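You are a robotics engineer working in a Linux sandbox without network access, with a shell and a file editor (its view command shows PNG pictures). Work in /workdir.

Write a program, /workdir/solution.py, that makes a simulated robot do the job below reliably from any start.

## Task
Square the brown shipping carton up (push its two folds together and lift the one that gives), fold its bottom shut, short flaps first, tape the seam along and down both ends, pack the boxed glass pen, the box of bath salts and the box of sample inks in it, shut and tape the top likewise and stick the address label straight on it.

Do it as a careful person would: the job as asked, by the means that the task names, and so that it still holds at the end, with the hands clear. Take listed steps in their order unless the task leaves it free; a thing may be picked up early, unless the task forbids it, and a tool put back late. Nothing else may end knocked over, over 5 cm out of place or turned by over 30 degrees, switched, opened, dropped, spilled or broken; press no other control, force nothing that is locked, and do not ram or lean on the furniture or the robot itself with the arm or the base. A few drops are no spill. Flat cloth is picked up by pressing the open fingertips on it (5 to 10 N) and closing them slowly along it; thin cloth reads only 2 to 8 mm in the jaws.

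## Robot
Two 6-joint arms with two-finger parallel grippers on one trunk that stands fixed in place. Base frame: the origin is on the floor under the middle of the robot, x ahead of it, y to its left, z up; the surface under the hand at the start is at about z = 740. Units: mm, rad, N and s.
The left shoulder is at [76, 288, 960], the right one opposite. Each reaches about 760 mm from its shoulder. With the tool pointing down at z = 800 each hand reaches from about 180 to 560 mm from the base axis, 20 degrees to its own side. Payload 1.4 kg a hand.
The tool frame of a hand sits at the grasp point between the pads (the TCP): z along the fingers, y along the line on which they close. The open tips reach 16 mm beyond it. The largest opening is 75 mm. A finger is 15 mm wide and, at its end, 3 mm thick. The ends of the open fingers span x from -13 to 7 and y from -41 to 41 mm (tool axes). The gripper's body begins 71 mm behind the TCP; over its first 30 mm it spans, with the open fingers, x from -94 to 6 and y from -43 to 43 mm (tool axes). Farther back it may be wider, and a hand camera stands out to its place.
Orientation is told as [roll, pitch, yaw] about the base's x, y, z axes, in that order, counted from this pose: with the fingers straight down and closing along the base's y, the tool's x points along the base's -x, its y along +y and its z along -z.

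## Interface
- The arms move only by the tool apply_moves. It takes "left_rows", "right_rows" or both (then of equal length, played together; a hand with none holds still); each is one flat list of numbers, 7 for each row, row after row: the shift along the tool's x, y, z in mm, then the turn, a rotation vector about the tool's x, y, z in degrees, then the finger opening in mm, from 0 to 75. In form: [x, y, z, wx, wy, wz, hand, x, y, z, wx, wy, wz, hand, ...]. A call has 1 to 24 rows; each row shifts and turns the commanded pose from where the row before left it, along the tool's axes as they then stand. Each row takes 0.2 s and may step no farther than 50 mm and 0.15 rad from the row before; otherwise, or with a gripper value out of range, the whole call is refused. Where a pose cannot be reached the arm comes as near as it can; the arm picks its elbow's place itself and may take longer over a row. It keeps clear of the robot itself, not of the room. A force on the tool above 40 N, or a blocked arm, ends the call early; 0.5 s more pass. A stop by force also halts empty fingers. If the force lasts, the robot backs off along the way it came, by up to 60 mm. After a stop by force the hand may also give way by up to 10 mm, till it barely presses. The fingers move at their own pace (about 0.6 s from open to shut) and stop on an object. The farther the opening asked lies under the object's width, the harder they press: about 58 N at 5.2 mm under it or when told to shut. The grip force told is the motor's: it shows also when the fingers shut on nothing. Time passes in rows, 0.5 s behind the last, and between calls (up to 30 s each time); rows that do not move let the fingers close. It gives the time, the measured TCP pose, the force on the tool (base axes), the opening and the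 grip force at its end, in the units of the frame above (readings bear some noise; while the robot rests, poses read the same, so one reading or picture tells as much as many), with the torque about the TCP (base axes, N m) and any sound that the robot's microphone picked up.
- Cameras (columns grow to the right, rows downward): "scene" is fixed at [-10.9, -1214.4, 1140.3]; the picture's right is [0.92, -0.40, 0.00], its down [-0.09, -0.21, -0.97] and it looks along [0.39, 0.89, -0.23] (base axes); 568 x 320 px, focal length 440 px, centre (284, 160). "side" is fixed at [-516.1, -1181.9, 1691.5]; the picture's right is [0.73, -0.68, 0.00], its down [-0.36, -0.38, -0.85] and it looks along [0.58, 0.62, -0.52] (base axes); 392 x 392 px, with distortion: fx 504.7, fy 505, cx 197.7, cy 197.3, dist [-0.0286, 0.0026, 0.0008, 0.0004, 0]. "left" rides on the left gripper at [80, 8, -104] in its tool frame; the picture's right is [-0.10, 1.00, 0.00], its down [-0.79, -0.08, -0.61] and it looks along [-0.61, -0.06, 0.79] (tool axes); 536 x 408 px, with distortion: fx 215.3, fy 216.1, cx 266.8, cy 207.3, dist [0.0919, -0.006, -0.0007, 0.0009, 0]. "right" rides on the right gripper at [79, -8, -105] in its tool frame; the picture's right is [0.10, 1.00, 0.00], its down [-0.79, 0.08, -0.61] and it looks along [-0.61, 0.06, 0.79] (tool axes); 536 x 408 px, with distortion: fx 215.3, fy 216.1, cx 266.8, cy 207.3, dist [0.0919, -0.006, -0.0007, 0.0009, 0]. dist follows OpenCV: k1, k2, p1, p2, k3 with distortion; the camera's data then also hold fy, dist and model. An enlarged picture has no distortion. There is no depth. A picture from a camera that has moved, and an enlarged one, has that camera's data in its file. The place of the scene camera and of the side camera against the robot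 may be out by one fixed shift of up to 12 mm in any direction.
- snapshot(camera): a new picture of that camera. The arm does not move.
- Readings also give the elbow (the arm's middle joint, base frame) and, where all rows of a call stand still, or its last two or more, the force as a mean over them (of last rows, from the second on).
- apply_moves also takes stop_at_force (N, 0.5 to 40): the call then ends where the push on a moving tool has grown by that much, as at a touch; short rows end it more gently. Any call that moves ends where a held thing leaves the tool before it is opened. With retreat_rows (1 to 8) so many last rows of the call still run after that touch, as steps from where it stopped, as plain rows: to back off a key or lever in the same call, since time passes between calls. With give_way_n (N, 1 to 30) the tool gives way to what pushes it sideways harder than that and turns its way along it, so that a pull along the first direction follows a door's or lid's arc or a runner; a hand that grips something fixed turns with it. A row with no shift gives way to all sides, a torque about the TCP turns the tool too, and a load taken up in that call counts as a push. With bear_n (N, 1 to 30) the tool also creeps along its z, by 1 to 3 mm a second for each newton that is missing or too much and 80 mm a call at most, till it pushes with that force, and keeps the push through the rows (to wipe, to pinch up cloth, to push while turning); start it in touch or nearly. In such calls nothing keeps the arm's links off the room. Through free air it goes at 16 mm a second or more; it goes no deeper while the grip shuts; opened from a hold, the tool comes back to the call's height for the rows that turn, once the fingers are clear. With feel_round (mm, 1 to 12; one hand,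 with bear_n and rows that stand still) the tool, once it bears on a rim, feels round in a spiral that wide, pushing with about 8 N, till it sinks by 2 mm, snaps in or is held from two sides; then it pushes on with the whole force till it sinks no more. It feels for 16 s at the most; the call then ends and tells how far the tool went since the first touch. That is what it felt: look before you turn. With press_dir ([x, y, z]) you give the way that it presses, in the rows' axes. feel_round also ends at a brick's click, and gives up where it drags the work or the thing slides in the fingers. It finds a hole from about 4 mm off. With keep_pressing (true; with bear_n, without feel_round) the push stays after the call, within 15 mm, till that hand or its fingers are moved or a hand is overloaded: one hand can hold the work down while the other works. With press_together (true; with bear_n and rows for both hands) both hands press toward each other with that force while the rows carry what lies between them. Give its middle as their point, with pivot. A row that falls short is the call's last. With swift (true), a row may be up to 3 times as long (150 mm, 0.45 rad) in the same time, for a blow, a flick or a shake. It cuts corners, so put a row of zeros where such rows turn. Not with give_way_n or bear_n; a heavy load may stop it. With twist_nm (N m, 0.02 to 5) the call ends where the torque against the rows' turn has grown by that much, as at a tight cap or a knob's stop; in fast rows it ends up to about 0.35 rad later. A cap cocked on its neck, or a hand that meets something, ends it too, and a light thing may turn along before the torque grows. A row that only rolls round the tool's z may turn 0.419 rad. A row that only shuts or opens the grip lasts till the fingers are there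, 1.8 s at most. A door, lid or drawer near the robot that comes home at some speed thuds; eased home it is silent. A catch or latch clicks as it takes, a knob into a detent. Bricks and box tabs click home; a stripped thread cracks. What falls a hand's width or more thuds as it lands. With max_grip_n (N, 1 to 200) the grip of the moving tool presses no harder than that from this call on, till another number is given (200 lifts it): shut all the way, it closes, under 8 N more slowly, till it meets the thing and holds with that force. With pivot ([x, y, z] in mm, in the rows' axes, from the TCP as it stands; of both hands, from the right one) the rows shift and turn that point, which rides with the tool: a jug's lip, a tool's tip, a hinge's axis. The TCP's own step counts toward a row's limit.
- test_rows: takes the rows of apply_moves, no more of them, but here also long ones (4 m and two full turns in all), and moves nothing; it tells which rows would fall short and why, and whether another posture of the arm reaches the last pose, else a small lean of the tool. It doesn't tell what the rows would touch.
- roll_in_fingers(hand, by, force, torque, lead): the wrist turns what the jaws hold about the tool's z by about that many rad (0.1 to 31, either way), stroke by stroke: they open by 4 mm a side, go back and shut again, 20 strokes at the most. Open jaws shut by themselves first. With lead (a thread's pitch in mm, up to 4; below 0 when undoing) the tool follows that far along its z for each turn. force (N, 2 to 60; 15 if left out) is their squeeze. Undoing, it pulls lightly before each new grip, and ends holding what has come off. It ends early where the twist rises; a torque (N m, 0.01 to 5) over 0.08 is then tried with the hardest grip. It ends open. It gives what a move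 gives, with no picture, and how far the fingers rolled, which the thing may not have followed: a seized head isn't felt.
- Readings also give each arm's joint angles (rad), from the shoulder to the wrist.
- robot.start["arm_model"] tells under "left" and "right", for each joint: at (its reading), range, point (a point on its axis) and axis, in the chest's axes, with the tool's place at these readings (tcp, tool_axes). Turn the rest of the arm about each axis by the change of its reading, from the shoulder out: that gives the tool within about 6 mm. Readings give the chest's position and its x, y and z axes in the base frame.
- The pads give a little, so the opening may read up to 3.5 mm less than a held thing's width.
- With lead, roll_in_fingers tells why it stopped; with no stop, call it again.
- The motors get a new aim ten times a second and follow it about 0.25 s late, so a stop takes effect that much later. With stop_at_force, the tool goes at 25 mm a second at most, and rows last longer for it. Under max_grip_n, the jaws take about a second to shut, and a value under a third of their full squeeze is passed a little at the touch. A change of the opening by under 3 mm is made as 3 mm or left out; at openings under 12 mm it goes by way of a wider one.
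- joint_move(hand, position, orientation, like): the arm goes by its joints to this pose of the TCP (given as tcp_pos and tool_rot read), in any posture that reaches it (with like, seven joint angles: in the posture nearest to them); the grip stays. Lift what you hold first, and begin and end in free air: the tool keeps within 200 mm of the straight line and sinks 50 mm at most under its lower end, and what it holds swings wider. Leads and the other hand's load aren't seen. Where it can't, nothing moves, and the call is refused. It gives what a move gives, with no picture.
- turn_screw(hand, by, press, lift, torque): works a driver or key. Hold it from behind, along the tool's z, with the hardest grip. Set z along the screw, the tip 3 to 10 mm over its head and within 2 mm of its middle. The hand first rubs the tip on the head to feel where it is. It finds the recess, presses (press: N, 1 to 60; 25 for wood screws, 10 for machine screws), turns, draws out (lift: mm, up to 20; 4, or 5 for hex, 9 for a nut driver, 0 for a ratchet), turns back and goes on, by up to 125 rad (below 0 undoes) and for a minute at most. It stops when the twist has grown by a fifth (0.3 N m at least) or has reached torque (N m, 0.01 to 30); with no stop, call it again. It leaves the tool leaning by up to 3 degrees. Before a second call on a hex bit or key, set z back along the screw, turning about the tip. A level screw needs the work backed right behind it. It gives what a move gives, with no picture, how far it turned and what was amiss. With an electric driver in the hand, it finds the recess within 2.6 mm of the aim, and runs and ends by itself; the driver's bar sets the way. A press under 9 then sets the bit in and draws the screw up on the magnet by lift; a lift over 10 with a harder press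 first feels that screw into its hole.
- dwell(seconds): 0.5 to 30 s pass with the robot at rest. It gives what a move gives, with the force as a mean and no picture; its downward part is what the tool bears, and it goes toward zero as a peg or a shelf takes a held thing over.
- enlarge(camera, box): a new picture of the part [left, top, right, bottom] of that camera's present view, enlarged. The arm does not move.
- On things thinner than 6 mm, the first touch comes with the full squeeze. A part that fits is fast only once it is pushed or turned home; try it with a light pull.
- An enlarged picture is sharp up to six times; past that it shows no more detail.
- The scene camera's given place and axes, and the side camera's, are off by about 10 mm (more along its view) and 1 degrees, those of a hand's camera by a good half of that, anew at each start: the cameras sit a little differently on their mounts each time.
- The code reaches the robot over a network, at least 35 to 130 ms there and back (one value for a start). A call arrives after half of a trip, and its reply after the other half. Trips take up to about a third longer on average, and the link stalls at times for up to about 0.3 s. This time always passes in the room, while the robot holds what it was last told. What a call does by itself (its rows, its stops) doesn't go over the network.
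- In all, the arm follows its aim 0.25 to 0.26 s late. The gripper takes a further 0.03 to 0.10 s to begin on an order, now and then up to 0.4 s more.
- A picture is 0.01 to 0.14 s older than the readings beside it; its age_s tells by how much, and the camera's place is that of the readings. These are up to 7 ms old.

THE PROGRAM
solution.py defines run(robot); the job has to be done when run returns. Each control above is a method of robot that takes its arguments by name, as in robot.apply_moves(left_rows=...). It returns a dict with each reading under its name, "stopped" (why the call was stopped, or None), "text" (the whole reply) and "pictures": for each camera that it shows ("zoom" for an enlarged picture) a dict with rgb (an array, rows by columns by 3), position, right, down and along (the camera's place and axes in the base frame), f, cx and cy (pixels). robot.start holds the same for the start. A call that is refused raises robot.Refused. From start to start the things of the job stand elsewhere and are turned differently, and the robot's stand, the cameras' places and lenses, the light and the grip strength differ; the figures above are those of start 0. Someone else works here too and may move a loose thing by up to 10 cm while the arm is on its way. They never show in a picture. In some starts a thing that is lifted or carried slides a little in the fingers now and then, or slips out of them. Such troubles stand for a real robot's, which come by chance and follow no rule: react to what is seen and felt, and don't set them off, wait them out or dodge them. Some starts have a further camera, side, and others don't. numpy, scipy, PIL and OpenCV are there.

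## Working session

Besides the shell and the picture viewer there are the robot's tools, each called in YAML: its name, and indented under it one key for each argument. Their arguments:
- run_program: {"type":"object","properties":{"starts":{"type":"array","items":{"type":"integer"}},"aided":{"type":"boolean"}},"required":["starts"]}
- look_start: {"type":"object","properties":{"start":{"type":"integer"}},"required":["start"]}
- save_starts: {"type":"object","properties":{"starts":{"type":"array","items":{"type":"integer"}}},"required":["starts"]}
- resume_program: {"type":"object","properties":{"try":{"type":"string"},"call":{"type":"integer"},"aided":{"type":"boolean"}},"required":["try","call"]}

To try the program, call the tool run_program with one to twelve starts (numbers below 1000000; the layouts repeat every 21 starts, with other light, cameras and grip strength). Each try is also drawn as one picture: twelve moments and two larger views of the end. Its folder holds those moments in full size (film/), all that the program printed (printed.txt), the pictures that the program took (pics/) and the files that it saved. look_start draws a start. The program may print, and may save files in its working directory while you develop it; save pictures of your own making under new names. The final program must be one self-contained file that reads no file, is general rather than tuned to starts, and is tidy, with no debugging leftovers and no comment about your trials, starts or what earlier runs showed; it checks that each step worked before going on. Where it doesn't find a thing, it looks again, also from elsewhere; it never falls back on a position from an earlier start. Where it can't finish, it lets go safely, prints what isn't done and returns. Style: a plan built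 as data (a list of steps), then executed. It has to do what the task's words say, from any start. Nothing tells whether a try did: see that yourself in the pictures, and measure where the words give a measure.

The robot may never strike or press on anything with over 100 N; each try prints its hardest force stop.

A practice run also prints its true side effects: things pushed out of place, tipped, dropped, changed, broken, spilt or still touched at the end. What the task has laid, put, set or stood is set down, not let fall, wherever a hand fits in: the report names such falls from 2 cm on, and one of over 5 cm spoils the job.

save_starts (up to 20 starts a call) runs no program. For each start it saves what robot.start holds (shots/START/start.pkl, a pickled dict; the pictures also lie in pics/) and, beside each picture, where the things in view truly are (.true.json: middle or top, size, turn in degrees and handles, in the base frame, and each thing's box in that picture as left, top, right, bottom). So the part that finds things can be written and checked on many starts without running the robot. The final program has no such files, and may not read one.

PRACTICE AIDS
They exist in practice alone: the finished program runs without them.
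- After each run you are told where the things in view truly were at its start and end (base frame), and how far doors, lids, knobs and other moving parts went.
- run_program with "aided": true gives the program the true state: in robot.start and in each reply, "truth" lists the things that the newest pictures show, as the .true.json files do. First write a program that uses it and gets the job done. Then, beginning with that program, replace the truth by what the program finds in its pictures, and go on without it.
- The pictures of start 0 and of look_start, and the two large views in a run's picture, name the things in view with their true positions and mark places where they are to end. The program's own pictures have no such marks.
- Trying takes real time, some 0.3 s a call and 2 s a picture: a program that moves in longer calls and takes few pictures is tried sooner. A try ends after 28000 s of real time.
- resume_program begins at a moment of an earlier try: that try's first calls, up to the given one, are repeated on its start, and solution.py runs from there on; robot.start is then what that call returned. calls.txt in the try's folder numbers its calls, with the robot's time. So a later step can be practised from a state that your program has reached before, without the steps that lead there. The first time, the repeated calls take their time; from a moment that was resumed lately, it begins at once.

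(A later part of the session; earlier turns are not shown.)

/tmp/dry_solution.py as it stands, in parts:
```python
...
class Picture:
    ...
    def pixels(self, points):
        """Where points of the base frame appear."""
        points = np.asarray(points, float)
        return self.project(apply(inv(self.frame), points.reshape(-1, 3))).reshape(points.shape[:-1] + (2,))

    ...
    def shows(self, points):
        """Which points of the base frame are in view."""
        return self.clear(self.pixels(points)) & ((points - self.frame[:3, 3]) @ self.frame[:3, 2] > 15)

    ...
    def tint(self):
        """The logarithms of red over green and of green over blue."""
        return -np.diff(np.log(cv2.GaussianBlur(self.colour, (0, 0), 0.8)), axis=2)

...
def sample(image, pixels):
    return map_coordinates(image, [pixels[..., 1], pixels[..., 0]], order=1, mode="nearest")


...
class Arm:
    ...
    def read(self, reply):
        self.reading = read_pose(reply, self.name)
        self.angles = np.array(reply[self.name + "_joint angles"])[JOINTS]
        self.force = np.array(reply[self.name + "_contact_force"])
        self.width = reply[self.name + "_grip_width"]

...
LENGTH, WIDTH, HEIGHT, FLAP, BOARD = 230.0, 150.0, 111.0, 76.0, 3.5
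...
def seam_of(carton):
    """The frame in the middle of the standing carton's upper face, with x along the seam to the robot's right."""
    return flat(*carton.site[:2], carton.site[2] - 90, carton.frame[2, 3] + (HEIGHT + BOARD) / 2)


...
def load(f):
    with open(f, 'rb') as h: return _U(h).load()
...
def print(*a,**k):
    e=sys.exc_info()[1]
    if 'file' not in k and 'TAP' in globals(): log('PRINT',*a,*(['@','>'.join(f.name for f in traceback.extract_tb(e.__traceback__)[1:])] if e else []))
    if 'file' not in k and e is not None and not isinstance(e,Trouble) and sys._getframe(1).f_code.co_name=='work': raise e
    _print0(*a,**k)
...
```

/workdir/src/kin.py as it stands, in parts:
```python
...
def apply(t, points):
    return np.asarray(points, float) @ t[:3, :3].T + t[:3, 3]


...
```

```bash
cd /workdir && cat src/sight.py
```

```text
# ----------------------------------------------------------------------------------------------------------------------
# Finding things in pictures
# ----------------------------------------------------------------------------------------------------------------------

TABLE_SIZE = np.array([700.0, 1300])
AREAS = [("left", (250, 550), (-50, 420)), ("left", (450, 780), (-120, 380)), ("right", (250, 600), (-780, -420)),
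         ("right", (450, 800), (-780, -250)), ("right", (250, 700), (-450, 0))]


def across(frames, length, offs):
    """For each offset along the frames' x, and each frame, points of a line along the frame's y."""
    points = frames[:, None] @ np.array([[off, y, 0, 1] for off in offs for y in np.linspace(0, length, 60)])[..., None]
    return points[..., :3, 0].reshape(len(frames), len(offs), -1, 3).swapaxes(0, 1)


def front_contrast(picture, frames):
    """How much greyer it is behind each of these lines than before it."""
    points = across(frames, 1200, (-7, 7))
    before, behind = sample(cv2.blur(picture.like("grey"), (3, 3)), picture.pixels(points))
    return (np.clip(behind - before, -0.4, 0.4) * picture.shows(points).all(axis=0)).sum(axis=1)


def side_contrast(picture, frames, inward):
    """How much the colour changes across each of these lines, where there is bare table on their inner side."""
    points = across(frames, 600, inward * np.array([-7, 7, 30]))
    pixels, colours = picture.pixels(points), cv2.blur(np.log(picture.colour), (3, 3))
    bare = sample(picture.like("grey"), pixels[1:]).prod(axis=0) * picture.shows(points[:2]).all(axis=0)
    steps = [np.clip(np.subtract(*sample(channel, pixels[:2])), -0.1, 0.1) for channel in np.moveaxis(colours, -1, 0)]
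    return np.abs((steps * bare).sum(axis=2)).sum(axis=0)


def find_table(pictures, nearest):
    """The frame at the near right corner of the table, on which something lies at this distance ahead."""
    fronts = np.array([flat(x, -250, yaw) @ pose(-650 * Y) for x in np.arange(120, nearest + 25, 4) for yaw in np.arange(-3.2, 3.3, 0.8)])
    front = fronts[sum(front_contrast(picture, fronts) for picture in pictures).argmax()]
    corners = np.array([front @ pose(Y * y) for y in np.arange(-160, 161, 5)])
    sides = sum(side_contrast(picture, corners @ flat(0, y, -90, 0), inward) for picture in pictures for y, inward in ((0, -1), (TABLE_SIZE[1], 1)))
    return corners[sides.argmax()]


def board_face(frame):
    return [Box(frame @ pose(r=rot(Y, 28)), [0, -210, 0], [3, 210, 300])]


def find_board(pictures, table):
    """The frame in the middle of the foot of the board with the instructions, or None."""
    def fitted(aside):
        frames = [nudged(table, [ahead, TABLE_SIZE[1] / 2 + aside, yaw]) for ahead in (330, 450, 570) for yaw in (-6, 0, 6)]
        frame = sweep(pictures, "white", board_face, frames, 60, 15)
        return frame, fit_outline(pictures, "white", lambda x: board_face(nudged(frame, x)), [15, 15, 5], searches=(12, 6, 3))

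    frame, fit = max(map(fitted, (-135, 0, 135)), key=lambda found: found[1].count)
    return nudged(frame, fit.x) if fit.share > 0.5 and fit.count > 100 else None


def room_boxes(table, board):
    """The board with its stand, and the wall beyond the table's left edge."""
    return [Box(board @ pose(r=rot(Y, 28)), [-6, -218, -20], [40, 218, 310]), Box(board, [90, -218, 0], [300, 218, 200]),
            Box(table, [-600, TABLE_SIZE[1] + 70, -700], [900, 1700, 1300])]


def best_views(pictures, points, count=2):
    """The pictures that show most of these points from nearest."""
    def worth(picture):
        return picture.shows(points).mean() ** 2 / np.linalg.norm(points.mean(axis=0) - picture.frame[:3, 3])
    return [picture for picture in sorted(pictures, key=worth, reverse=True)[:count] if worth(picture) > 0]


def refined(thing, pictures, frame, others=()):
    """Where a thing lies that is expected within 15 mm of a frame, or None. It may seem a little raised, as the arms sag."""
    pictures = best_views(pictures, np.vstack([box.corners() for box in thing.marks(frame)[-2:]]))
    if not pictures:
        return None
    frame = sweep(pictures, thing.colour, thing.marks, [nudged(frame, [0, 0, yaw]) for yaw in (0, -5, 5, -10, 10)], 12, 4)
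    fit = fit_outline(pictures, thing.colour, lambda x: thing.marks(frame @ twist(x)), [15, 15, 5, 1, 1, 10],
                      [*others, *thing.shades(frame)], (12, 9, 5, 3))
    sure = fit.share > 0.72 and fit.count > 20 and fit.spread[:2].max() < 6 and fit.spread[5] < 2.5
    return frame @ twist(fit.x * [1, 1, 1, 0, 0, 1]) if sure else None


def found_near(thing, pictures, frame, reach, others=()):
    """Where a thing lies that may be turned in any way, within so many mm of a frame, or None."""
    views = best_views(pictures, frame[:3, 3] + SIGNS * [reach, reach, 0], 3)
    frame = sweep(views, thing.colour, thing.marks, [nudged(frame, [0, 0, yaw]) for yaw in thing.yaws], reach, 10)
    return refined(thing, pictures, frame, others)


def fit_grasp(picture, thing, grasp):
    """The grasp, near to this one, in which a hand's picture shows the thing that it holds; or None."""
    for _ in range(2):
        frame = picture.tool @ inv(grasp)
        fit = fit_outline([picture], thing.colour, lambda x: thing.marks(frame @ grasp @ twist(x) @ inv(grasp)),
                          [4, 1, 4, 0.5, 2.5, 0.5], thing.shades(frame), (7, 4, 3))
        grasp = grasp @ inv(twist(fit.x))
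    return grasp if fit.share > 0.8 and fit.count > 12 else None


def patches(picture, colour, height, others):
    """The patches of a colour that may be things with their tops at this height, as their numbers of pixels and their middles."""
    mask = (picture.like(colour) > (0.85 if colour == "white" else 0.6)) & ~picture.hidden
    _, _, stats, middles = cv2.connectedComponentsWithStats(mask.astype(np.uint8))
    counts, middles, eye = stats[:, cv2.CC_STAT_AREA], picture.on_plane(np.nan_to_num(middles), height), picture.frame[:3, 3]
    areas = counts * (((middles - eye) @ picture.frame[:3, 2]) / picture.focal[0]) ** 2
    good = (counts > 50) & (areas > 700) & (areas < 22000) & np.all([box.entry(eye, middles - eye) > 1.3 for box in others], axis=0)
    return list(zip(counts[good], middles[good]))


def varied(carton, x):
    """The carton shifted on the table, turned, sheared and with its flaps bent, by the numbers in x."""
    result = carton.copy(corner=carton.corner + x[3]).at(carton.site + x[:3])
    result.flaps = {flap: angle + by for (flap, angle), by in zip(carton.flaps.items(), x[4:])}
    return result


def fit_carton(pictures, carton, others):
    """Lays the carton's outline on pictures, beginning with its uncreased flaps straight. Gives the carton and the fit."""
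    carton = Carton(carton.frame, carton.corner, {flap: angle * (not -6 < angle < 20) for flap, angle in carton.flaps.items()})
    loose = 4.0 if carton.corner > 8 else 0.1
    spread = [15, 15, 6, 2 * loose, *(loose if angle < 70 else 0.1 for angle in carton.flaps.values())]
    fit = fit_outline(pictures, "card", lambda x: varied(carton, x).boxes(), spread, others)
    return varied(carton, fit.x), fit


def flap_angle(pictures, carton, flap, expected):
    """The angle at which the free edges of a flap lie best on edges in the pictures, and whether they show well there."""
    angles, half = np.arange(-20, 111, 1.5), (WIDTH if flap[0] in SHORT_WALLS else LENGTH) / 2 - 3
    rim = [[x, 0, FLAP] for x in np.linspace(6 - half, half - 6, 14)] + [[x, 0, z] for x in (-half, half) for z in np.linspace(30, FLAP - 4, 7)]
    points, onward = np.array([[apply(carton.flap(*flap, angle), rim + step) for angle in angles] for step in (0 * Z, np.repeat([X, Z], 14, axis=0))])
    others, scores = [box for name, box in carton.panels().items() if name != flap], 0
    for picture in pictures:
        eye, pixels = picture.frame[:3, 3], picture.pixels(points)
        shown = picture.shows(points) & ~np.any([box.entry(eye, points - eye) < 0.98 for box in others], axis=0)
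        across = unit(picture.pixels(onward) - pixels)[..., None, ::-1] * [-1, 1]
        profiles = sample(cv2.GaussianBlur(picture.brightness, (0, 0), 0.7), pixels[..., None, :] + np.c_[-3:4] * across)
        scores += np.where(shown, np.minimum(np.abs(np.diff(profiles)).max(axis=-1) / 0.3, 1), 0.33).mean(axis=1) / len(pictures)
    best = (gaussian_filter1d(scores, 1) + 0.05 * np.exp(-((angles - expected) / 10) ** 2)).argmax()
    return angles[best], scores[best] > 0.42


class Sight:
    """Finds the things on the table, and the carton, with the hands' cameras."""

    def __init__(self, rig):
        self.rig, self.table = rig, None

    def on_table(self, points, margin=0.0):
        local = apply(inv(self.table), points)[..., :2]
        return ((local > margin) & (local < TABLE_SIZE - margin)).all(axis=-1)

    def place(self, thing, frame):
        thing.frame = frame
        self.rig.obstacles[thing.name] = thing.boxes(frame)

    def scan(self, hand, xs, ys):
        """A picture of a part of the table."""
        points = np.array([[x, y, TABLE + 20] for x in np.linspace(*xs, 4) for y in np.linspace(*ys, 4)])
        return self.rig.watch(getattr(self.rig, hand), points, (280, 480), (45, 90))

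    def spot(self, thing, pictures):
        """Searches pictures for a thing anywhere on the table. Gives its frame, or None."""
        found = [patch for picture in pictures for patch in patches(picture, thing.colour, TABLE + thing.size[2], self.rig.obstacles["room"])]
        tried = []
        for _, near in sorted(found, key=lambda patch: -patch[0]):
            if len(tried) < 5 and self.on_table(near, -30) and all(np.linalg.norm(near - place) > 50 for place in tried):
                tried.append(near)
                frame = found_near(thing, pictures, thing.lying(*near[:2], 0), max(0.35 * thing.size[0], 50), self.rig.besides(thing.name, "unseen"))
                if frame is not None:
                    return frame
        return None

    def search(self, thing, pictures=()):
        """Finds a thing in these pictures or else in new ones, first of the place where it was."""
        areas = AREAS * 2
        if thing.frame is not None:
            x, y = thing.frame[:2, 3]
            areas = [("left" if y > -100 else "right", (x - 130, x + 130), (y - 130, y + 130))] * 2 + AREAS
        frame = self.spot(thing, pictures)
        if frame is None:
            frame = first((self.spot(thing, [self.scan(*area)]) for area in areas), f"the {thing.name} is not found")
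        self.place(thing, frame)

    def relook(self, arm, thing):
        """Looks at a thing from where the hand is. Tells whether it lies where it was thought to."""
        before, pictures = thing.frame, [self.rig.look(arm)]
        frame = refined(thing, pictures, thing.lying(*before[:2, 3], heading(before[:, 0])), self.rig.besides(thing.name, "unseen"))
        if frame is None:
            self.search(thing, pictures)
        else:
            self.place(thing, frame)
        distance, angle = gap(before, thing.frame)
        return frame is not None and distance < 7 and angle < 5

    def inspect(self, arm, thing):
        """Looks at a thing from above."""
        self.rig.watch(arm, thing.marks(thing.frame)[0].corners(), (150, 230), (55, 85))
        self.relook(arm, thing)

    def grasp_of(self, arm, thing):
        """How the hand's camera sees it hold a thing, or None."""
        picture, grasp = self.rig.look(arm), thing.grasp if thing.seen_grasp is None else thing.seen_grasp
        found = fit_grasp(picture, thing, grasp)
        if found is None and thing.seen_grasp is not None:
            frames = [picture.tool @ pose(r=rot(Y, angle)) @ inv(grasp) for angle in (0, -6, 6, -12, 12, -20, 20)]
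            frame = sweep([picture], thing.colour, thing.marks, frames, 21, 3, picture.tool[:3, [0, 2]].T)
            found = fit_grasp(picture, thing, inv(frame) @ picture.tool)
        return found

    def carton_in(self, pictures, guesses):
        """The carton as these pictures show it, or None. It is taken to be much like one of the guesses."""
        others, best = self.rig.besides("carton"), (0.7, None)
        for reach, step, yaws in ((20, 5, range(-6, 7, 3)), (140, 14, range(-42, 43, 7))):
            for guess in guesses:
                frames = [guess.at(guess.site + [0, 0, yaw]).frame for yaw in yaws]
                frame = sweep(pictures, "card", lambda frame: guess.copy(frame).boxes(), frames, reach, step)
                carton, fit = fit_carton(pictures, guess.copy(frame), others)
                if fit.count > 60 and fit.share > best[0]:
                    best = fit.share, carton
                if best[0] > 0.88:
                    break
            if best[1]:
                return best[1]
        return None

    def measure(self, guesses, flaps=()):
        """The carton, with the angles of these flaps, as a picture of each hand's camera shows it near the first guess; or None."""
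        found = None
        for farther in (0, 50, 110):
            pictures = [self.rig.watch(arm, guesses[0].corners(), (290 + farther, 400 + farther), (40, 75)) for arm in self.rig.arms]
            carton = self.carton_in(pictures, guesses)
            if carton:
                found, sure = carton, {}
                for flap in flaps:
                    carton.flaps[flap], sure[flap] = flap_angle(pictures, carton, flap, guesses[0].flaps[flap])
                if all(sure.values()):
                    break
        return found

    def strays(self, guesses):
        """Searches one part of the table after another for a carton like the guesses, and gives the sites at which one shows."""
        for hand, xs, ys in AREAS:
            with self.rig.without(carton=[Box(self.table, [0, 0, 0], [*TABLE_SIZE, HEIGHT + FLAP])]):
                pictures = [self.scan(hand, xs, ys)]
            frames = [guesses[0].at([np.mean(xs), np.mean(ys), yaw]).frame for yaw in range(-90, 90, 10)]
            site = guesses[0].copy(sweep(pictures, "card", lambda frame: guesses[0].copy(frame).boxes(), frames, 300, 20)).site
            carton = self.carton_in(pictures, [guess.at(site) for guess in guesses])
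            if carton and self.on_table(carton.frame[:3, 3]):
                self.rig.obstacles["carton"] = carton.boxes()
                yield carton.site

    def find_carton(self, guesses, flaps):
        """Finds the carton where it is expected, or else anywhere on the table."""
        elsewhere = (self.measure([guess.at(site) for guess in guesses], flaps) for site in self.strays(guesses))
        return self.measure(guesses, flaps) or first(elsewhere, "the carton is not found")

    def taped(self, carton, lenient):
        """Whether tape, which is redder than the card, runs along the whole seam and down both ends."""
        seam = seam_of(carton)
        for arm in self.rig.arms:
            self.rig.park(self.rig.other(arm))
            end = -arm.side * (LENGTH / 2 + BOARD)
            stations = np.array([[x, 0, 0] for x in np.linspace(0, 0.92 * end, 6)] + [[end, 0, -z] for z in (12, 20, 28)])
            points = apply(seam, stations + np.multiply.outer([-7, 7, -48, 48], Y)[:, None])
            bearing, seen = heading(seam[:3, 0] * end), np.zeros(len(stations), bool)
            for elevations, swing in (((25, 48), 45), ((45, 62), 35), ((15, 35), 65), ((30, 70), 70)):
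                picture = self.rig.watch(arm, points[:, 2:].reshape(-1, 3), (190, 330), elevations, (bearing - swing, bearing + swing))
                redness = sample(cv2.blur(picture.tint[..., 0], (3, 3)), picture.pixels(points))
                seen |= picture.shows(points).all(axis=0) & (redness[:2].min(axis=0) > redness[2:].mean(axis=0) + 0.045)
                if seen.all():
                    break
            if seen.sum() < len(seen) - lenient:
                return False
        return True

    def inside(self, arm, thing, carton):
        """Whether a thing shows through the carton's opening."""
        picture, mouth = self.rig.look(arm), seam_of(carton)
        v, u = np.nonzero((picture.like(thing.colour) > 0.5) & ~picture.hidden)
        if len(u) < 150:
            return False
        places = apply(inv(mouth), picture.on_plane(np.column_stack([u, v]), thing.frame[2, 3] + thing.size[2] / 2))
        return (np.abs(places[:, :2]) < [LENGTH / 2, WIDTH / 2]).all(axis=1).sum() > 150
```

```bash
cd /workdir && cat tools/looks.py; ls runs/105_start209/ | head -30; ls runs/105_start209/looks | tail -40 | tr '\n' ' '; grep -n "taped" -B3 runs/105_start211/log.txt | cut -c1-200; grep -n "taped" -B3 runs/105_start200/log.txt | cut -c1-200
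```

```text
# looks.py RUN n1 n2 ... : sheet of saved looks -> /tmp/m.png
import sys
exec(open('/workdir/tools/lib.py').read())
d=glob.glob('/workdir/runs/'+sys.argv[1])[0]; ns=[int(a) for a in sys.argv[2:]]
sheet([load(f'{d}/looks/{n:04d}.pkl').rgb.astype(np.uint8) for n in ns],min(len(ns),int(os.environ.get('C',2))))
calls.txt
cases
ck_0056_s3.pkl
ck_0056_s4.pkl
ck_0102_s5.pkl
ck_0128_s6.pkl
ck_0145_s7.pkl
ck_0164_s8.pkl
ck_0183_s9.pkl
ck_0199_s10.pkl
ck_0245_s11.pkl
ck_0321_s12.pkl
ck_0423_s13.pkl
ck_0475_s14.pkl
ck_0532_s15.pkl
ck_0592_s16.pkl
ck_0653_s17.pkl
ck_0703_s18.pkl
ck_0788_s19.pkl
ck_0986_s20.pkl
ck_1067_s21.pkl
ck_1067_s22.pkl
ck_1096_s23.pkl
ck_1098_s24.pkl
film
film.png
joints.pkl
log.txt
looks
pics
0788.pkl 0802.pkl 0804.pkl 0812.pkl 0823.pkl 0825.pkl 0828.pkl 0869.pkl 0877.pkl 0879.pkl 0881.pkl 0885.pkl 0889.pkl 0891.pkl 0893.pkl 0895.pkl 0897.pkl 0899.pkl 0906.pkl 0916.pkl 0918.pkl 0921.pkl 0962.pkl 0968.pkl 0970.pkl 0972.pkl 0976.pkl 0980.pkl 0982.pkl 0984.pkl 0986.pkl 0990.pkl 0991.pkl 1063.pkl 1065.pkl 1067.pkl 1075.pkl 1086.pkl 1089.pkl 1096.pkl 238-472 811s   relook 1 tape gun [ 358.6 -734.8] -133 err [-1.   5.2  3.1] -0.0 tilt 0 
239-476 817s   seen [432.4, -171.5, 40.6] up-1.00 c86.8 [90,90,90,90] [2,2,3,1] cpu1
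240-476 817s   true [431.3, -170.6, 40.6] up-1.00 c87.7 [90,91,90,90] [0,0,1,0] 
241:490 839s   taped True
--
442-939 1542s   relook 1 tape gun [ 361.9 -734. ] -132 err [-3.9  5.7  3.2] 0.2 tilt 0 
443-943 1551s   seen [452.0, -167.7, 38.7] up1.00 c87.4 [90,90,90,90] [90,90,90,90] cpu1
444-943 1551s   true [451.8, -167.4, 38.6] up1.00 c87.7 [90,90,90,90] [90,90,90,91] 
445:957 1570s   taped False
--
479-1028 1684s   relook 1 tape gun [ 362.8 -738.5] -135 err [-3.   6.5  4.3] 0.1 tilt 0 
480-1032 1691s   seen [454.2, -168.2, 39.0] up1.00 c88.1 [90,90,90,90] [90,90,90,90] cpu1
481-1032 1691s   true [452.5, -168.4, 38.6] up1.00 c87.7 [90,90,90,90] [90,90,90,91] 
482:1042 1706s   taped True
195-384 692s   relook 1 tape gun [ 389.9 -679.1] 28 err [ 1.  -7.6  5.2] 1.5 tilt 0 
196-388 700s   seen [437.3, -164.8, 40.1] up-1.00 c89.6 [90,90,90,90] [1,1,2,0] cpu1
197-388 700s   true [437.9, -163.6, 39.5] up-1.00 c91.1 [90,95,90,92] [0,0,2,0] 
198:402 717s   taped False
--
204-428 751s   >> stopped in row 5 (right hand): the held thing left the tool; the commanded pose is now the measured one []
205-428 751s PRINT tape the bottom: a hand has lost what it held @ tape>travel>play
206-436 759s   search tape gun [ 442.  -703.9] 35 err [  3.1 -11.1  -1.9] 0.8 tilt 0 BAD
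207:451 779s   taped True
--
415-937 1504s   relook 1 tape gun [ 396.3 -688. ] 24 err [ 1.2 -9.4  5.7] 1.0 tilt 0 BAD
416-941 1510s   seen [447.3, -166.2, 40.6] up1.00 c91.2 [90,90,90,90] [90,90,90,90] cpu1
417-941 1510s   true [449.1, -166.2, 40.1] up1.00 c91.0 [90,90,90,90] [90,93,90,92] 
418:949 1526s   taped True
```

```bash
cd /workdir && C=3 python3 tools/looks.py 105_start209 885 889 891 893 895 897
```

```text
(no output)
```

View /tmp/m.png

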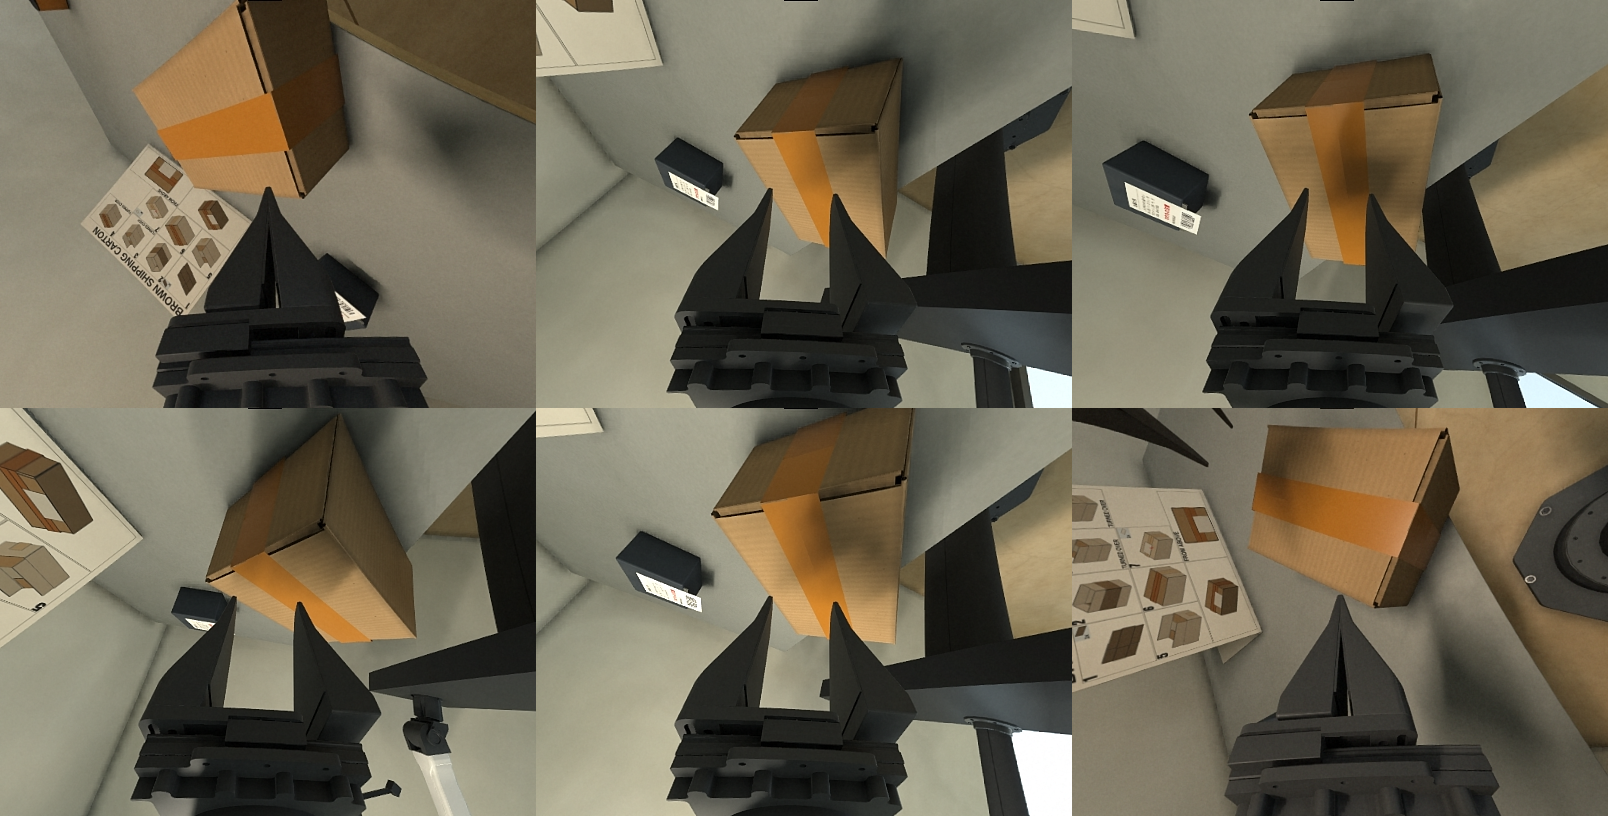

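```bash
cd /workdir && cat tools/lib.py; cat dev/aid.py | sed -n 1,200p
```

```text
import pickle,sys,glob,json,os
for _f in open('/workdir/src/ORDER').read().split(): exec(compile(open('/workdir/src/'+_f).read(),_f,'exec'))
exec(open('/workdir/dev/harness.py').read())
class FakeRobot:
    class Refused(Exception): pass
    def __init__(s,n): s.start=pickle.load(open(f'/workdir/shots/{n}/start.pkl','rb'))
def truth_of(n):
    return {SHORT(t['name']):t for f in glob.glob(f'/workdir/shots/{n}/pics/*.true.json') for t in json.load(open(f))['things']}
def carton_of(t):
    if 'c' in t: return flat(*t['c']['centre'][:2],t['c']['yaw'])
    w=t.get('c_back_wall') or t['c_right_wall']; yaw=heading(-np.array(w['axis']))-90
    T=flat(*w['pivot'][:2],yaw); return T@pose([-265 if 'c_back_wall' in t else -115,0,0])
_J=Job; exec(open('/workdir/exp/common.py').read()); Job=_J
def job_of(pat):
    job=load(sorted(glob.glob('/workdir/runs/'+pat))[-1])['job']; job.note=None; job.rig.squeeze=job.rig.wariness=0.0
    for a in job.rig.arms: a.calibrate(a.errors); vars(a).setdefault('thickness',0.)
    return job
def joints_of(run):
    out={}
    with open(f'/workdir/runs/{run}/joints.pkl','rb') as h:
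        while True:
            try: r=pickle.load(h)
            except EOFError: return out
            out.setdefault(r[1],{})[r[0]]=dict(zip('tag goal q way lead push weight rows angles sent'.split(),r[2:]))
def state_at(J,name,n): return J[name][max(k for k in J[name] if k<=n)]
# ---- development: logging, checkpoints, truth as a safety net ----
RESUME=None; STOP_AFTER=None; AID=True; JOB=None; PEEK=False
TK={'pen':'pen','bath salts':'bath_salts','inks':'sample_inks','tape gun':'red_tape_gun','label':'address_label'}
def carton_of(t):
    if 'c' in t: return flat(*t['c']['centre'][:2],t['c']['yaw'])
    w=t.get('c_back_wall') or t['c_right_wall']; yaw=heading(-np.array(w['axis']))-90
    T=flat(*w['pivot'][:2],yaw); return T@pose([-265 if 'c_back_wall' in t else -115,0,0])
def aided(): return bool(TAP.truth) and not globals().get('DRY') and hasattr(JOB,'G')
def tframe(th,like=None):
    t=TAP.truth.get(TK[th.name])
    if t is None: return None
    f=JOB.G@pose(t['centre'],rot(Z,t['yaw']+90*(th.name=='label')))
    if like is not None and th.name!='tape gun' and f[:3,0]@like[:3,0]<0: f=nudged(f,[0,0,180])
    return f
def brief(c): return f"{c.site.round(1).tolist()} up{c.frame[2,2]:.2f} c{c.corner:.1f} "+' '.join(str([int(round(c.flaps[w,e])) for w in WALLS]).replace(' ','') for e in (-1,1))
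def _note(self,tag,*more):
    if globals().get('DRY'): return
    rig=JOB.rig; t=TAP.truth.get('address_label')
    log('  .',tag,*[np.round(np.array(m,float),1).tolist() for m in more],*[f"{a.name[0]}{apply(a.tool,TIP)-apply(a.target,TIP)}" for a in rig.arms],'|',brief(truth_carton(G=JOB.G)) if aided() else '',
        *([t['centre'],t['yaw'],t['tilt'],t['foot_top_z']] if t and isinstance(self,Labelling) else []))
    if PEEK and tag in ('arrived','label taken','laid','pinned','dabbed','lowered'):
        for a in rig.arms: rig.look(a)
for _c in (Handling,Taping,Packing,Labelling,Job): _c.note=_note
def record(kind,**d):
    os.makedirs('cases',exist_ok=True); dump(dict(kind=kind,G=getattr(JOB,'G',None),truth=TAP.truth,others={k:v for k,v in JOB.rig.obstacles.items()},table=JOB.sight.table,**d),f'cases/{TAP.n:04d}_{kind}.pkl')
def wrap_method(cls,name):
    def deco(f):
        real=getattr(cls,name); setattr(cls,name,lambda self,*a,**k: f(real,self,*a,**k))
    return deco
@wrap_method(Sight,'find_carton')
def _(real,self,guesses,flaps=()):
    n=len(LOOKS); t0=time.process_time()
    try: c=real(self,guesses,flaps)
    except Trouble: c=None
    t=truth_carton(G=JOB.G) if aided() else None
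    record('carton',looks=LOOKS[n:],guesses=guesses,flaps=flaps,found=c,true=t)
    log('  seen',c and brief(c),f'cpu{time.process_time()-t0:.0f}')
    if t is not None:
        ok=c is not None and c.up==t.up and np.abs(c.site-t.site).max()<8 and abs(c.corner-t.corner)<4 and max(abs(c.flaps[k]-t.flaps[k]) for k in t.flaps)<8
        log('  true',brief(t),'' if ok else 'BAD')
        if c is None and AID and t.misfit<3: log('  AID'); c=t.at(t.site) if abs(t.frame[2,2]-t.up)<.02 else t
    if c is None: raise Trouble('the carton is not found')
    return c
def _against_truth(self,thing,what):
    f=tframe(thing,thing.frame) if aided() else None
    if f is None: return log('  '+what,thing.name,thing.frame[:2,3],round(heading(thing.frame[:,0])))
    d=inv(f)@thing.frame; bad=np.linalg.norm(d[:2,3])>9 or abs(heading(d[:,0]))>6
    log('  '+what,thing.name,thing.frame[:2,3],round(heading(thing.frame[:,0])),'err',d[:3,3],round(heading(d[:,0]),1),'tilt',TAP.truth[TK[thing.name]]['tilt'],'BAD'*int(bad))
@wrap_method(Sight,'search')
def _(real,self,thing,pictures=()):
    n=len(LOOKS); before=thing.frame
    try: real(self,thing,pictures)
    except Trouble:
        log('  search FAILED',thing.name)
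        if not (aided() and AID): raise
        f=tframe(thing); self.place(thing,thing.lying(*f[:2,3],heading(f[:,0])))
    record('search',looks=[p.n for p in pictures]+LOOKS[n:],name=thing.name,before=before,found=thing.frame); _against_truth(self,thing,'search')
@wrap_method(Sight,'relook')
def _(real,self,arm,thing):
    n=len(LOOKS); before=thing.frame; r=real(self,arm,thing)
    record('relook',looks=LOOKS[n:n+1],name=thing.name,before=before,found=thing.frame); _against_truth(self,thing,f'relook {int(r)}'); return r
@wrap_method(Sight,'grasp_of')
def _(real,self,arm,thing):
    n=len(LOOKS); g=real(self,arm,thing); old=thing.grasp if thing.seen_grasp is None else thing.seen_grasp; record('grasp',looks=LOOKS[n:],name=thing.name,before=old,found=g)
    t=TAP.truth.get(TK[thing.name]) if aided() else None; d=None if g is None else inv(g)@old
    log('  grasp0' if thing.seen_grasp is None else '  grasp',thing.name,*(['unseen'] if g is None else [d[:3,3],np.degrees(logm(d[:3,:3]))]),'w',arm.width,*(['true-old',apply(JOB.G,t['centre'])-(arm.tool@inv(thing.grasp))[:3,3],t['tilt']] if t else []))
    return g
@wrap_method(Sight,'taped')
def _(real,self,carton,lenient):
    n=len(LOOKS); r=real(self,carton,lenient); record('taped',looks=LOOKS[n:],carton=carton,found=r); log('  taped',r); return r
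@wrap_method(Sight,'inside')
def _(real,self,arm,thing,carton):
    n=len(LOOKS); r=real(self,arm,thing,carton); record('inside',looks=LOOKS[n:],carton=carton,name=thing.name,before=thing.frame,found=r)
    f=tframe(thing) if aided() else None
    if f is None: log('  inside',thing.name,r); return r
    d=inv(floor_of(truth_carton(G=JOB.G)))@f; log('  inside',thing.name,r,d[:3,3],round(wrap(heading(d[:,0]),180)),TAP.truth[TK[thing.name]]['tilt'])
    return r
@wrap_method(Job,'survey')
def _(real,self):
    self.G=self.calibration.carton@inv(carton_of(TAP.truth)) if TAP.truth else np.eye(4)
    log('  calib',self.calibration.place,*[a.errors[:11] for a in self.rig.arms]); real(self)
    log('  table',self.sight.table[:2,3],round(heading(self.sight.table[:,0]),1),'board',self.rig.obstacles['room'][0].frame[:2,3])
@wrap_method(Job,'choose_sites')
def _(real,self):
    real(self); log('  sites',{k:v.tolist() for k,v in self.sites.items()},self.slants,{k:v.tolist() for k,v in self.stands.items()},self.landings[TOP])
@wrap_method(Job,'labelled')
def _(real,self):
    r=real(self)
    if self.label_laid: log('  labelled',r,TAP.truth.get('address_label'))
    return r
_print0=print
def print(*a,**k):
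    e=sys.exc_info()[1]
    if 'file' not in k and 'TAP' in globals(): log('PRINT',*a,*(['@','>'.join(f.name for f in traceback.extract_tb(e.__traceback__)[1:])] if e else []))
    if 'file' not in k and e is not None and not isinstance(e,Trouble) and sys._getframe(1).f_code.co_name=='work': raise e
    _print0(*a,**k)
_work0=work
BEGUN=[None]; PATIENCE=520
@wrap_method(Rig,'call')
def _(real,self,*a,**k):
    r=real(self,*a,**k); BEGUN[0]=BEGUN[0] or TAP.time
    if TAP.time-BEGUN[0]>PATIENCE: log('IMPATIENT'); raise StopIteration
    return r
def work(job,step):
    k=(PLAN+TIDYING).index(step); log('STEP',k,step.name); BEGUN[:]=[TAP.time or None]; t0=time.process_time(); ok=_work0(job,step)
    log('  end',ok,f'cpu{time.process_time()-t0:.0f}'); job.next=k+1
    if k>=2: job.calibration.views=[]
    if ok and k>=2 and not globals().get('DRY'): checkpoint(job,f's{k+1}')
    if (not ok and STOP_ON_FAIL) or k==STOP_AFTER: raise StopIteration
    return ok
STOP_ON_FAIL=True
_run0=run; _Job0=Job.__init__
def run(robot):
    global JOB
    job=begin(robot,RESUME)
    for steps in (PLAN,TIDYING): steps[:]=[s._replace(do=getattr(Job,s.do.__name__),done=getattr(Job,s.done.__name__)) for s in steps]
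    def init(self,robot):
        global JOB
        JOB=self
        if job: self.label_pressed=False; self.slants={}; self.stands={}; self.landings={}; self.attempt=0; vars(self).update(vars(job)); vars(self.carrying).setdefault('lost',[]); [vars(a).setdefault('thickness',20.) for a in self.rig.arms]
        else: _Job0(self,robot)
    Job.__init__=init
    if job:
        _w=globals()['work']; globals()['work']=lambda j,s: (PLAN+TIDYING).index(s)<job.next or _w(j,s)
    try: _run0(TAP)
    except StopIteration: print('stopped after step',JOB.next-1)
    except Exception: print(traceback.format_exc()[-900:])
```

```bash
cd /workdir && cat src/cam.py; grep -n "def watch" -A48 src/rig.py
```

```text
# ----------------------------------------------------------------------------------------------------------------------
# Pictures, and fitting models to them
# ----------------------------------------------------------------------------------------------------------------------

HUES = {"card": (54, 20, 0.32), "red": (2, 26, 0.6), "purple": (-62, 25, 0.55), "yellow": (79, 11, 0.8),
        "teal": (-176, 25, 0.6)}                                  # the tint's angle, its leeway and its strength


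class Picture:
    """One picture with its lens. Points are given in the camera's frame: x right, y down, z ahead."""

    def __init__(self, data):
        self.rgb = np.asarray(data["rgb"], np.float32)
        self.height, self.width = self.rgb.shape[:2]
        self.focal = np.array([data["f"], data.get("fy", data["f"])])
        self.centre = np.array([data["cx"], data["cy"]]) - 0.5
        self.dist = np.array(data.get("dist", np.zeros(5)), float)
        self.read = pose(data["position"], axes(data["along"], data["right"]))
        self.frame, self.hidden, self.likes = self.read, np.zeros(self.rgb.shape[:2], bool), {}

    def project(self, points):
        points = np.atleast_2d(points)
        xy = points[:, :2] / np.maximum(points[:, 2:], 1.0)
        xy *= np.minimum(1, 2.2 / np.maximum(np.linalg.norm(xy, axis=1, keepdims=True), 1e-9))
        x, y = xy.T
        k1, k2, p1, p2, k3 = self.dist
        r2 = x * x + y * y
        radial = 1 + r2 * (k1 + r2 * (k2 + r2 * k3))
        bent = np.column_stack([x * radial + 2 * p1 * x * y + p2 * (r2 + 2 * x * x),
                                y * radial + p1 * (r2 + 2 * y * y) + 2 * p2 * x * y])
        return bent * self.focal + self.centre

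    def rays(self, pixels):
        matrix = np.array([[self.focal[0], 0, self.centre[0]], [0, self.focal[1], self.centre[1]], [0, 0, 1]])
        stop = (cv2.TERM_CRITERIA_COUNT, 20, 0)
        xy = cv2.undistortPointsIter(np.asarray(pixels, float).reshape(-1, 1, 2), matrix, self.dist, None, None, stop)
        return np.column_stack([xy.reshape(-1, 2), np.ones(len(xy))])

    def inside(self, pixels, border=2):
        return ((pixels >= border) & (pixels <= [self.width - 1 - border, self.height - 1 - border])).all(axis=-1)

    def pixels(self, points):
        """Where points of the base frame appear."""
        points = np.asarray(points, float)
        return self.project(apply(inv(self.frame), points.reshape(-1, 3))).reshape(points.shape[:-1] + (2,))

    def on_plane(self, pixels, height):
        """The points of a level plane that these pixels show."""
        rays = self.rays(pixels) @ self.frame[:3, :3].T
        return self.frame[:3, 3] + rays * ((height - self.frame[2, 3]) / np.minimum(rays[:, 2], -1e-3))[:, None]

    def cover(self, own, balls):
        """Notes which pixels are hidden: by the camera's own hand, or by these balls."""
        v, u = np.mgrid[2:self.height + 2:4, 2:self.width + 2:4]
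        rays, centres = unit(self.rays(np.column_stack([u.ravel(), v.ravel()]))), apply(inv(self.frame), balls[:, :3])
        behind = ((centres ** 2).sum(axis=1) - np.maximum(rays @ centres.T, 0) ** 2 < (balls[:, 3] + 5) ** 2).any(axis=1)
        self.hidden = own | np.kron(behind.reshape(u.shape), np.ones((4, 4), bool))[:self.height, :self.width]

    def clear(self, pixels):
        """Which pixels lie in the picture and are not hidden."""
        u, v = np.moveaxis(np.clip(pixels.round().astype(int), 0, [self.width - 1, self.height - 1]), -1, 0)
        return self.inside(pixels) & ~self.hidden[v, u]

    def shows(self, points):
        """Which points of the base frame are in view."""
        return self.clear(self.pixels(points)) & ((points - self.frame[:3, 3]) @ self.frame[:3, 2] > 15)

    def find_grey(self):
        """The colour of the bare table, or None where too little of it is in view."""
        v, u = np.mgrid[2:self.height:5, 2:self.width:5].reshape(2, -1)
        x, y, _ = self.on_plane(np.column_stack([u, v]), TABLE).T
        colours = np.log(cv2.blur(self.rgb, (5, 5))[v, u] + 4)
        tints = -np.diff(colours, axis=1)
        bare = (x > 250) & (x < 750) & (np.abs(y + 150) < 650) & ~self.hidden[v, u] & (colours.mean(axis=1) > 4.2)
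        bare &= (np.abs(tints[:, 0] - 0.02) < 0.13) & (np.abs(tints[:, 1] - 0.08) < 0.17)
        return np.exp(np.median(colours[bare], axis=0)) if bare.sum() > 400 else None

    @cached_property
    def colour(self):
        """The picture in units of the table's colour."""
        return ((self.rgb + 4) / self.grey).astype(np.float32)

    @cached_property
    def tint(self):
        """The logarithms of red over green and of green over blue."""
        return -np.diff(np.log(cv2.GaussianBlur(self.colour, (0, 0), 0.8)), axis=2)

    @cached_property
    def warmth(self):
        return self.colour[..., 0] - self.colour[..., 2]

    @cached_property
    def brightness(self):
        """The logarithm of the brightness, 0 for the table."""
        return np.log(self.colour.mean(axis=2))

    def like(self, colour):
        """How much each pixel has this colour, from 0 to 1."""
        if colour not in self.likes:
            if colour == "white":
                like = np.clip(self.brightness + 0.5, 0, 1.2)
            elif colour == "grey":
                like = np.clip(1.2 - np.linalg.norm(self.tint, axis=2) / 0.25, 0, 1) * np.clip(2 + 2.5 * self.brightness, 0, 1)
            else:
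                hue, leeway, full = HUES[colour]
                strength, aside = np.moveaxis(self.tint @ rot(Z, hue)[:2, :2], -1, 0)
                like = np.clip(strength / full, 0, 1) * np.clip(3 - 2.5 * np.degrees(np.arctan2(np.abs(aside), strength)) / leeway, 0, 1)
            self.likes[colour] = like.astype(np.float32)
        return self.likes[colour]


def sample(image, pixels):
    return map_coordinates(image, [pixels[..., 1], pixels[..., 0]], order=1, mode="nearest")
73:    def watch(self, arm, points, distances, elevations=(35, 80), bearings=(-180, 180)):
74-        """A picture of these points, from a free posture that shows them well.
75-
76-        Distances, elevations and bearings are the ranges in which the camera may be, from the points' middle."""
77-        middle, other = np.mean(points, axis=0), self.other(arm)
78-        far, up, about, roll, above = self.random.uniform(*np.transpose([distances, elevations, bearings, (-180, 180), (5, 28)]), (3000, 5)).T
79-        eyes = middle + far[:, None] * (spun(Z, np.radians(about)) @ spun(Y, -np.radians(up)))[..., 0]
80-        tools = arm.aimed(eyes, middle, roll, above)
81-        qs, slack = arm.chain.inverse(tools)
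82-        qs, cameras = qs[slack > 0.05], tools[slack > 0.05] @ arm.camera
83-        seen = (points - cameras[:, None, :3, 3]) @ cameras[:, :3, :3]
84-        lens = arm.lens
85-        lens.hidden = arm.own_mask(lens)
86-        shown = lens.clear(lens.project(seen.reshape(-1, 3))).reshape(seen.shape[:2]) & (seen[..., 2] > 15)
87-        centres, radii = other.balls(other.goal)
88-        balls = (centres - cameras[:, None, :3, 3]) @ cameras[:, :3, :3]
89-        shown &= ((balls ** 2).sum(axis=2)[:, None] - np.maximum(unit(seen) @ balls.swapaxes(1, 2), 0) ** 2 > radii ** 2).all(axis=2)
90-        costs = np.linalg.norm((qs - arm.goal) * JOINT_WEIGHTS, axis=1) - 10 * shown.mean(axis=1) + far[slack > 0.05] / 300
91-        qs = qs[np.argsort(costs)[:150]]
92-        for q in qs[self.clearance(arm, qs) > 25][:3] if len(qs) else ():
93-            try:
94-                self.travel(arm, q)
95-                return self.look(arm)
96-            except Trouble:
97-                continue
98-        return self.look(arm)
99-
100-    def placed(self, arm, picture):
101-        picture.arm, picture.bent, picture.tool = arm, arm.bent, arm.tool
102-        picture.frame, other = picture.tool @ arm.camera, self.other(arm)
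103-        ours, theirs = (np.column_stack([centres[0], radii]) for centres, radii in (arm.balls(arm.q), other.balls(other.q)))
104-        picture.cover(arm.own_mask(picture), np.vstack([ours[:9], theirs]))
105-        grey = picture.find_grey()
106-        picture.grey = arm.grey = arm.grey if grey is None else grey
107-        return picture
108-
109-    def play(self, paths, pushes=None, **options):
110-        """Moves arms through rows of joint angles, together. Tells whether they went all the way."""
111-        count, pushes = max(len(path) for path in paths.values()), pushes or {}
112-        rows, states = {arm: [] for arm in paths}, {arm: [(arm.sent, arm.goal, arm.push)] for arm in paths}
113-        for k in range(count):
114-            aims = {}
115-            for arm, path in paths.items():
116-                q = path[min(k, len(path) - 1)]
117-                arm.way = np.where(np.abs(q - arm.goal) > 1e-3, np.sign(q - arm.goal), arm.way)
118-                arm.lead = arm.lead * np.exp(-np.abs(q - arm.goal) / FADING)
119-                if arm in pushes:
120-                    arm.push = pushes[arm][min(k, len(pushes[arm]) - 1)]
121-                arm.goal, aims[arm] = q, arm.aim(q)
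```

```bash
cd /workdir && cat > tools/tapecheck.py <<'EOF'
# per taped case: which stations each picture shows (.), shows as tape (T) or not as tape (x)
import sys
exec(open('/workdir/tools/lib.py').read())
for run in sys.argv[1:]:
  for f in sorted(glob.glob(f'/workdir/runs/{run}/cases/*_taped.pkl')):
    c=load(f); d=os.path.dirname(os.path.dirname(f)); carton=c['carton']; seam=seam_of(carton)
    if c['found'] and not os.environ.get('ALL'): continue
    print(f[14:],c['found'])
    stations=np.array([[-(LENGTH/2+BOARD),0,-z] for z in (28,20,12)]+[[x,0,0] for x in np.linspace(-.92,.92,11)*(LENGTH/2+BOARD)]+[[(LENGTH/2+BOARD),0,-z] for z in (12,20,28)])
    points=apply(seam,stations+np.multiply.outer([-7,7,-48,48],Y)[:,None])
    for n in c['looks']:
        p=load(f'{d}/looks/{n:04d}.pkl')
        r=sample(cv2.blur(p.tint[...,0],(3,3)),p.pixels(points)); sh=p.shows(points); m=r[:2].min(axis=0)-r[2:].mean(axis=0)
        print('  ',n,p.arm.name[0] if hasattr(p.arm,'name') else p.arm,' '.join(('%4d'%(100*x) if s.all() else '   h' if not s[:2].all() else '   r') for x,s in zip(m,sh.T)))
EOF
python3 tools/tapecheck.py '10[1-5]_*' '9[0-9]_*' 2>&1 | head -80
```

```text
101_start105/cases/0421_taped.pkl False
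   411 left   19   19   20   16   18   18   18   18   17   17   17   15   15   19   15   15   16
   415 right    h    h    h    h    h    h    h    h    h   20   19    r   19   19   12   11   10
   417 right    h    h    h    h    h    h    r    r    r    r    r    r    r   18   14   14   14
   419 right   -9   -8   12   22   19   18   17    r    r    r   18   19   20   20    9    9    8
   421 right    h    h    h    h    h    h    h    h    h   20   19   18   18   20    9    8    8
101_start124/cases/0876_taped.pkl False
   866 left   14   13   13   21   20   21   21   20   19   19   19   18   18   21   18   19   19
   870 right    h    h    h    h    h    h    h    h    h    h   20   19   19   20   17   17   16
   872 right    h    h    h    h    h    h    h    h    h   21   20   21   21   24   11   10   10
   874 right    h    h    h    h    h    h    h    h    h    h    h   19   20   20   18   18   18
   876 right    h    h    h    h    h    h    h    h    h   21   20   19   18   22   10    9    7
103_start143/cases/0445_taped.pkl False
   436 left   20   21   23   21   21   20   20   20   20   19   19   18   18   21   18   18   18
   440 right    h    h    h    h    h    h    h    h    r    r    r    r   19   19   15   15   14
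   441 right    h    h    h    h    h    h    h    h    r    r    r    r   19   19   16   15   14
   443 right    r    r    r    r    r    r    h    h    h    h    h   21   21   23   14   13   12
   445 right   -9   -9   -2   23   20   19   19   19   20    r   19   19   21   19    3    3    4
103_start145/cases/0405_taped.pkl False
   399 left   -1   -1    0    0    0    0    0    0    0   -1   -1    0   16    r    r    r    r
   401 left    0   -1    0    0    0    0   -1    0   -1   -1    r    r    r    r    r    r    r
   403 left    0    0    0    0    0    0    0    0   -1    0   -1    0   14   13   12    0    0
   405 left   -1   -1    0    0    0    0    0    0    r    r    r    r    r    r    r    r    r
105_start200/cases/0402_taped.pkl False
   392 left   21   22   21   20   19   19   18   17   17   16   15   15   15   19   15   15   16
   396 right    h    h    h    h    h    h    h    h    h    h    h    r    r   20   19   17   17
   398 right    h    h    h    h    h    h    h    h    h    h    r    r    r   16   19   18   18
   400 right   -6   -5   -5   11   12   13   11   11    r    r   13    h   15   16   16   16   16
   402 right   -8   -8   -4   20   20   18   19    r    r    r   17   19   21   19    6    7    8
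105_start209/cases/0895_taped.pkl False
   885 left   18   20   20   23   21   21   20   21   20   20   20   19   20   23   20   19   20
   889 right    h    h    h    h    h    h    h    h    h   21   20   20   21   23   16   16   16
   891 right    h    h    h    h    h    h    r    r    r    r   17   19   19   17   10   11    9
   893 right   -9    r    r    r    r    r    r    h    h    h   19   19   20   21   14   13   13
   895 right    h    h    h    h    h    h    h    h    h   20   20   20   21   21   20   20   19
105_start211/cases/0957_taped.pkl False
   947 left   16   18   19   19   20   20   19   19   19   18   17   17   17   16   16   15   17
   951 right    h    h    h    h    h    h    h    h    h   20   19   19   19   21   17   17   16
   953 right    h    h    h    h    h    h    h    h    h    h   16   18   22   22   13   13   12
   955 right    r    r    r    r    r    r    h    h    h    h   19   18   19   19   18   18   17
   957 right    3   20   21   26   21   21   21    r    r   20   18   18   16   18   13   13   13
```

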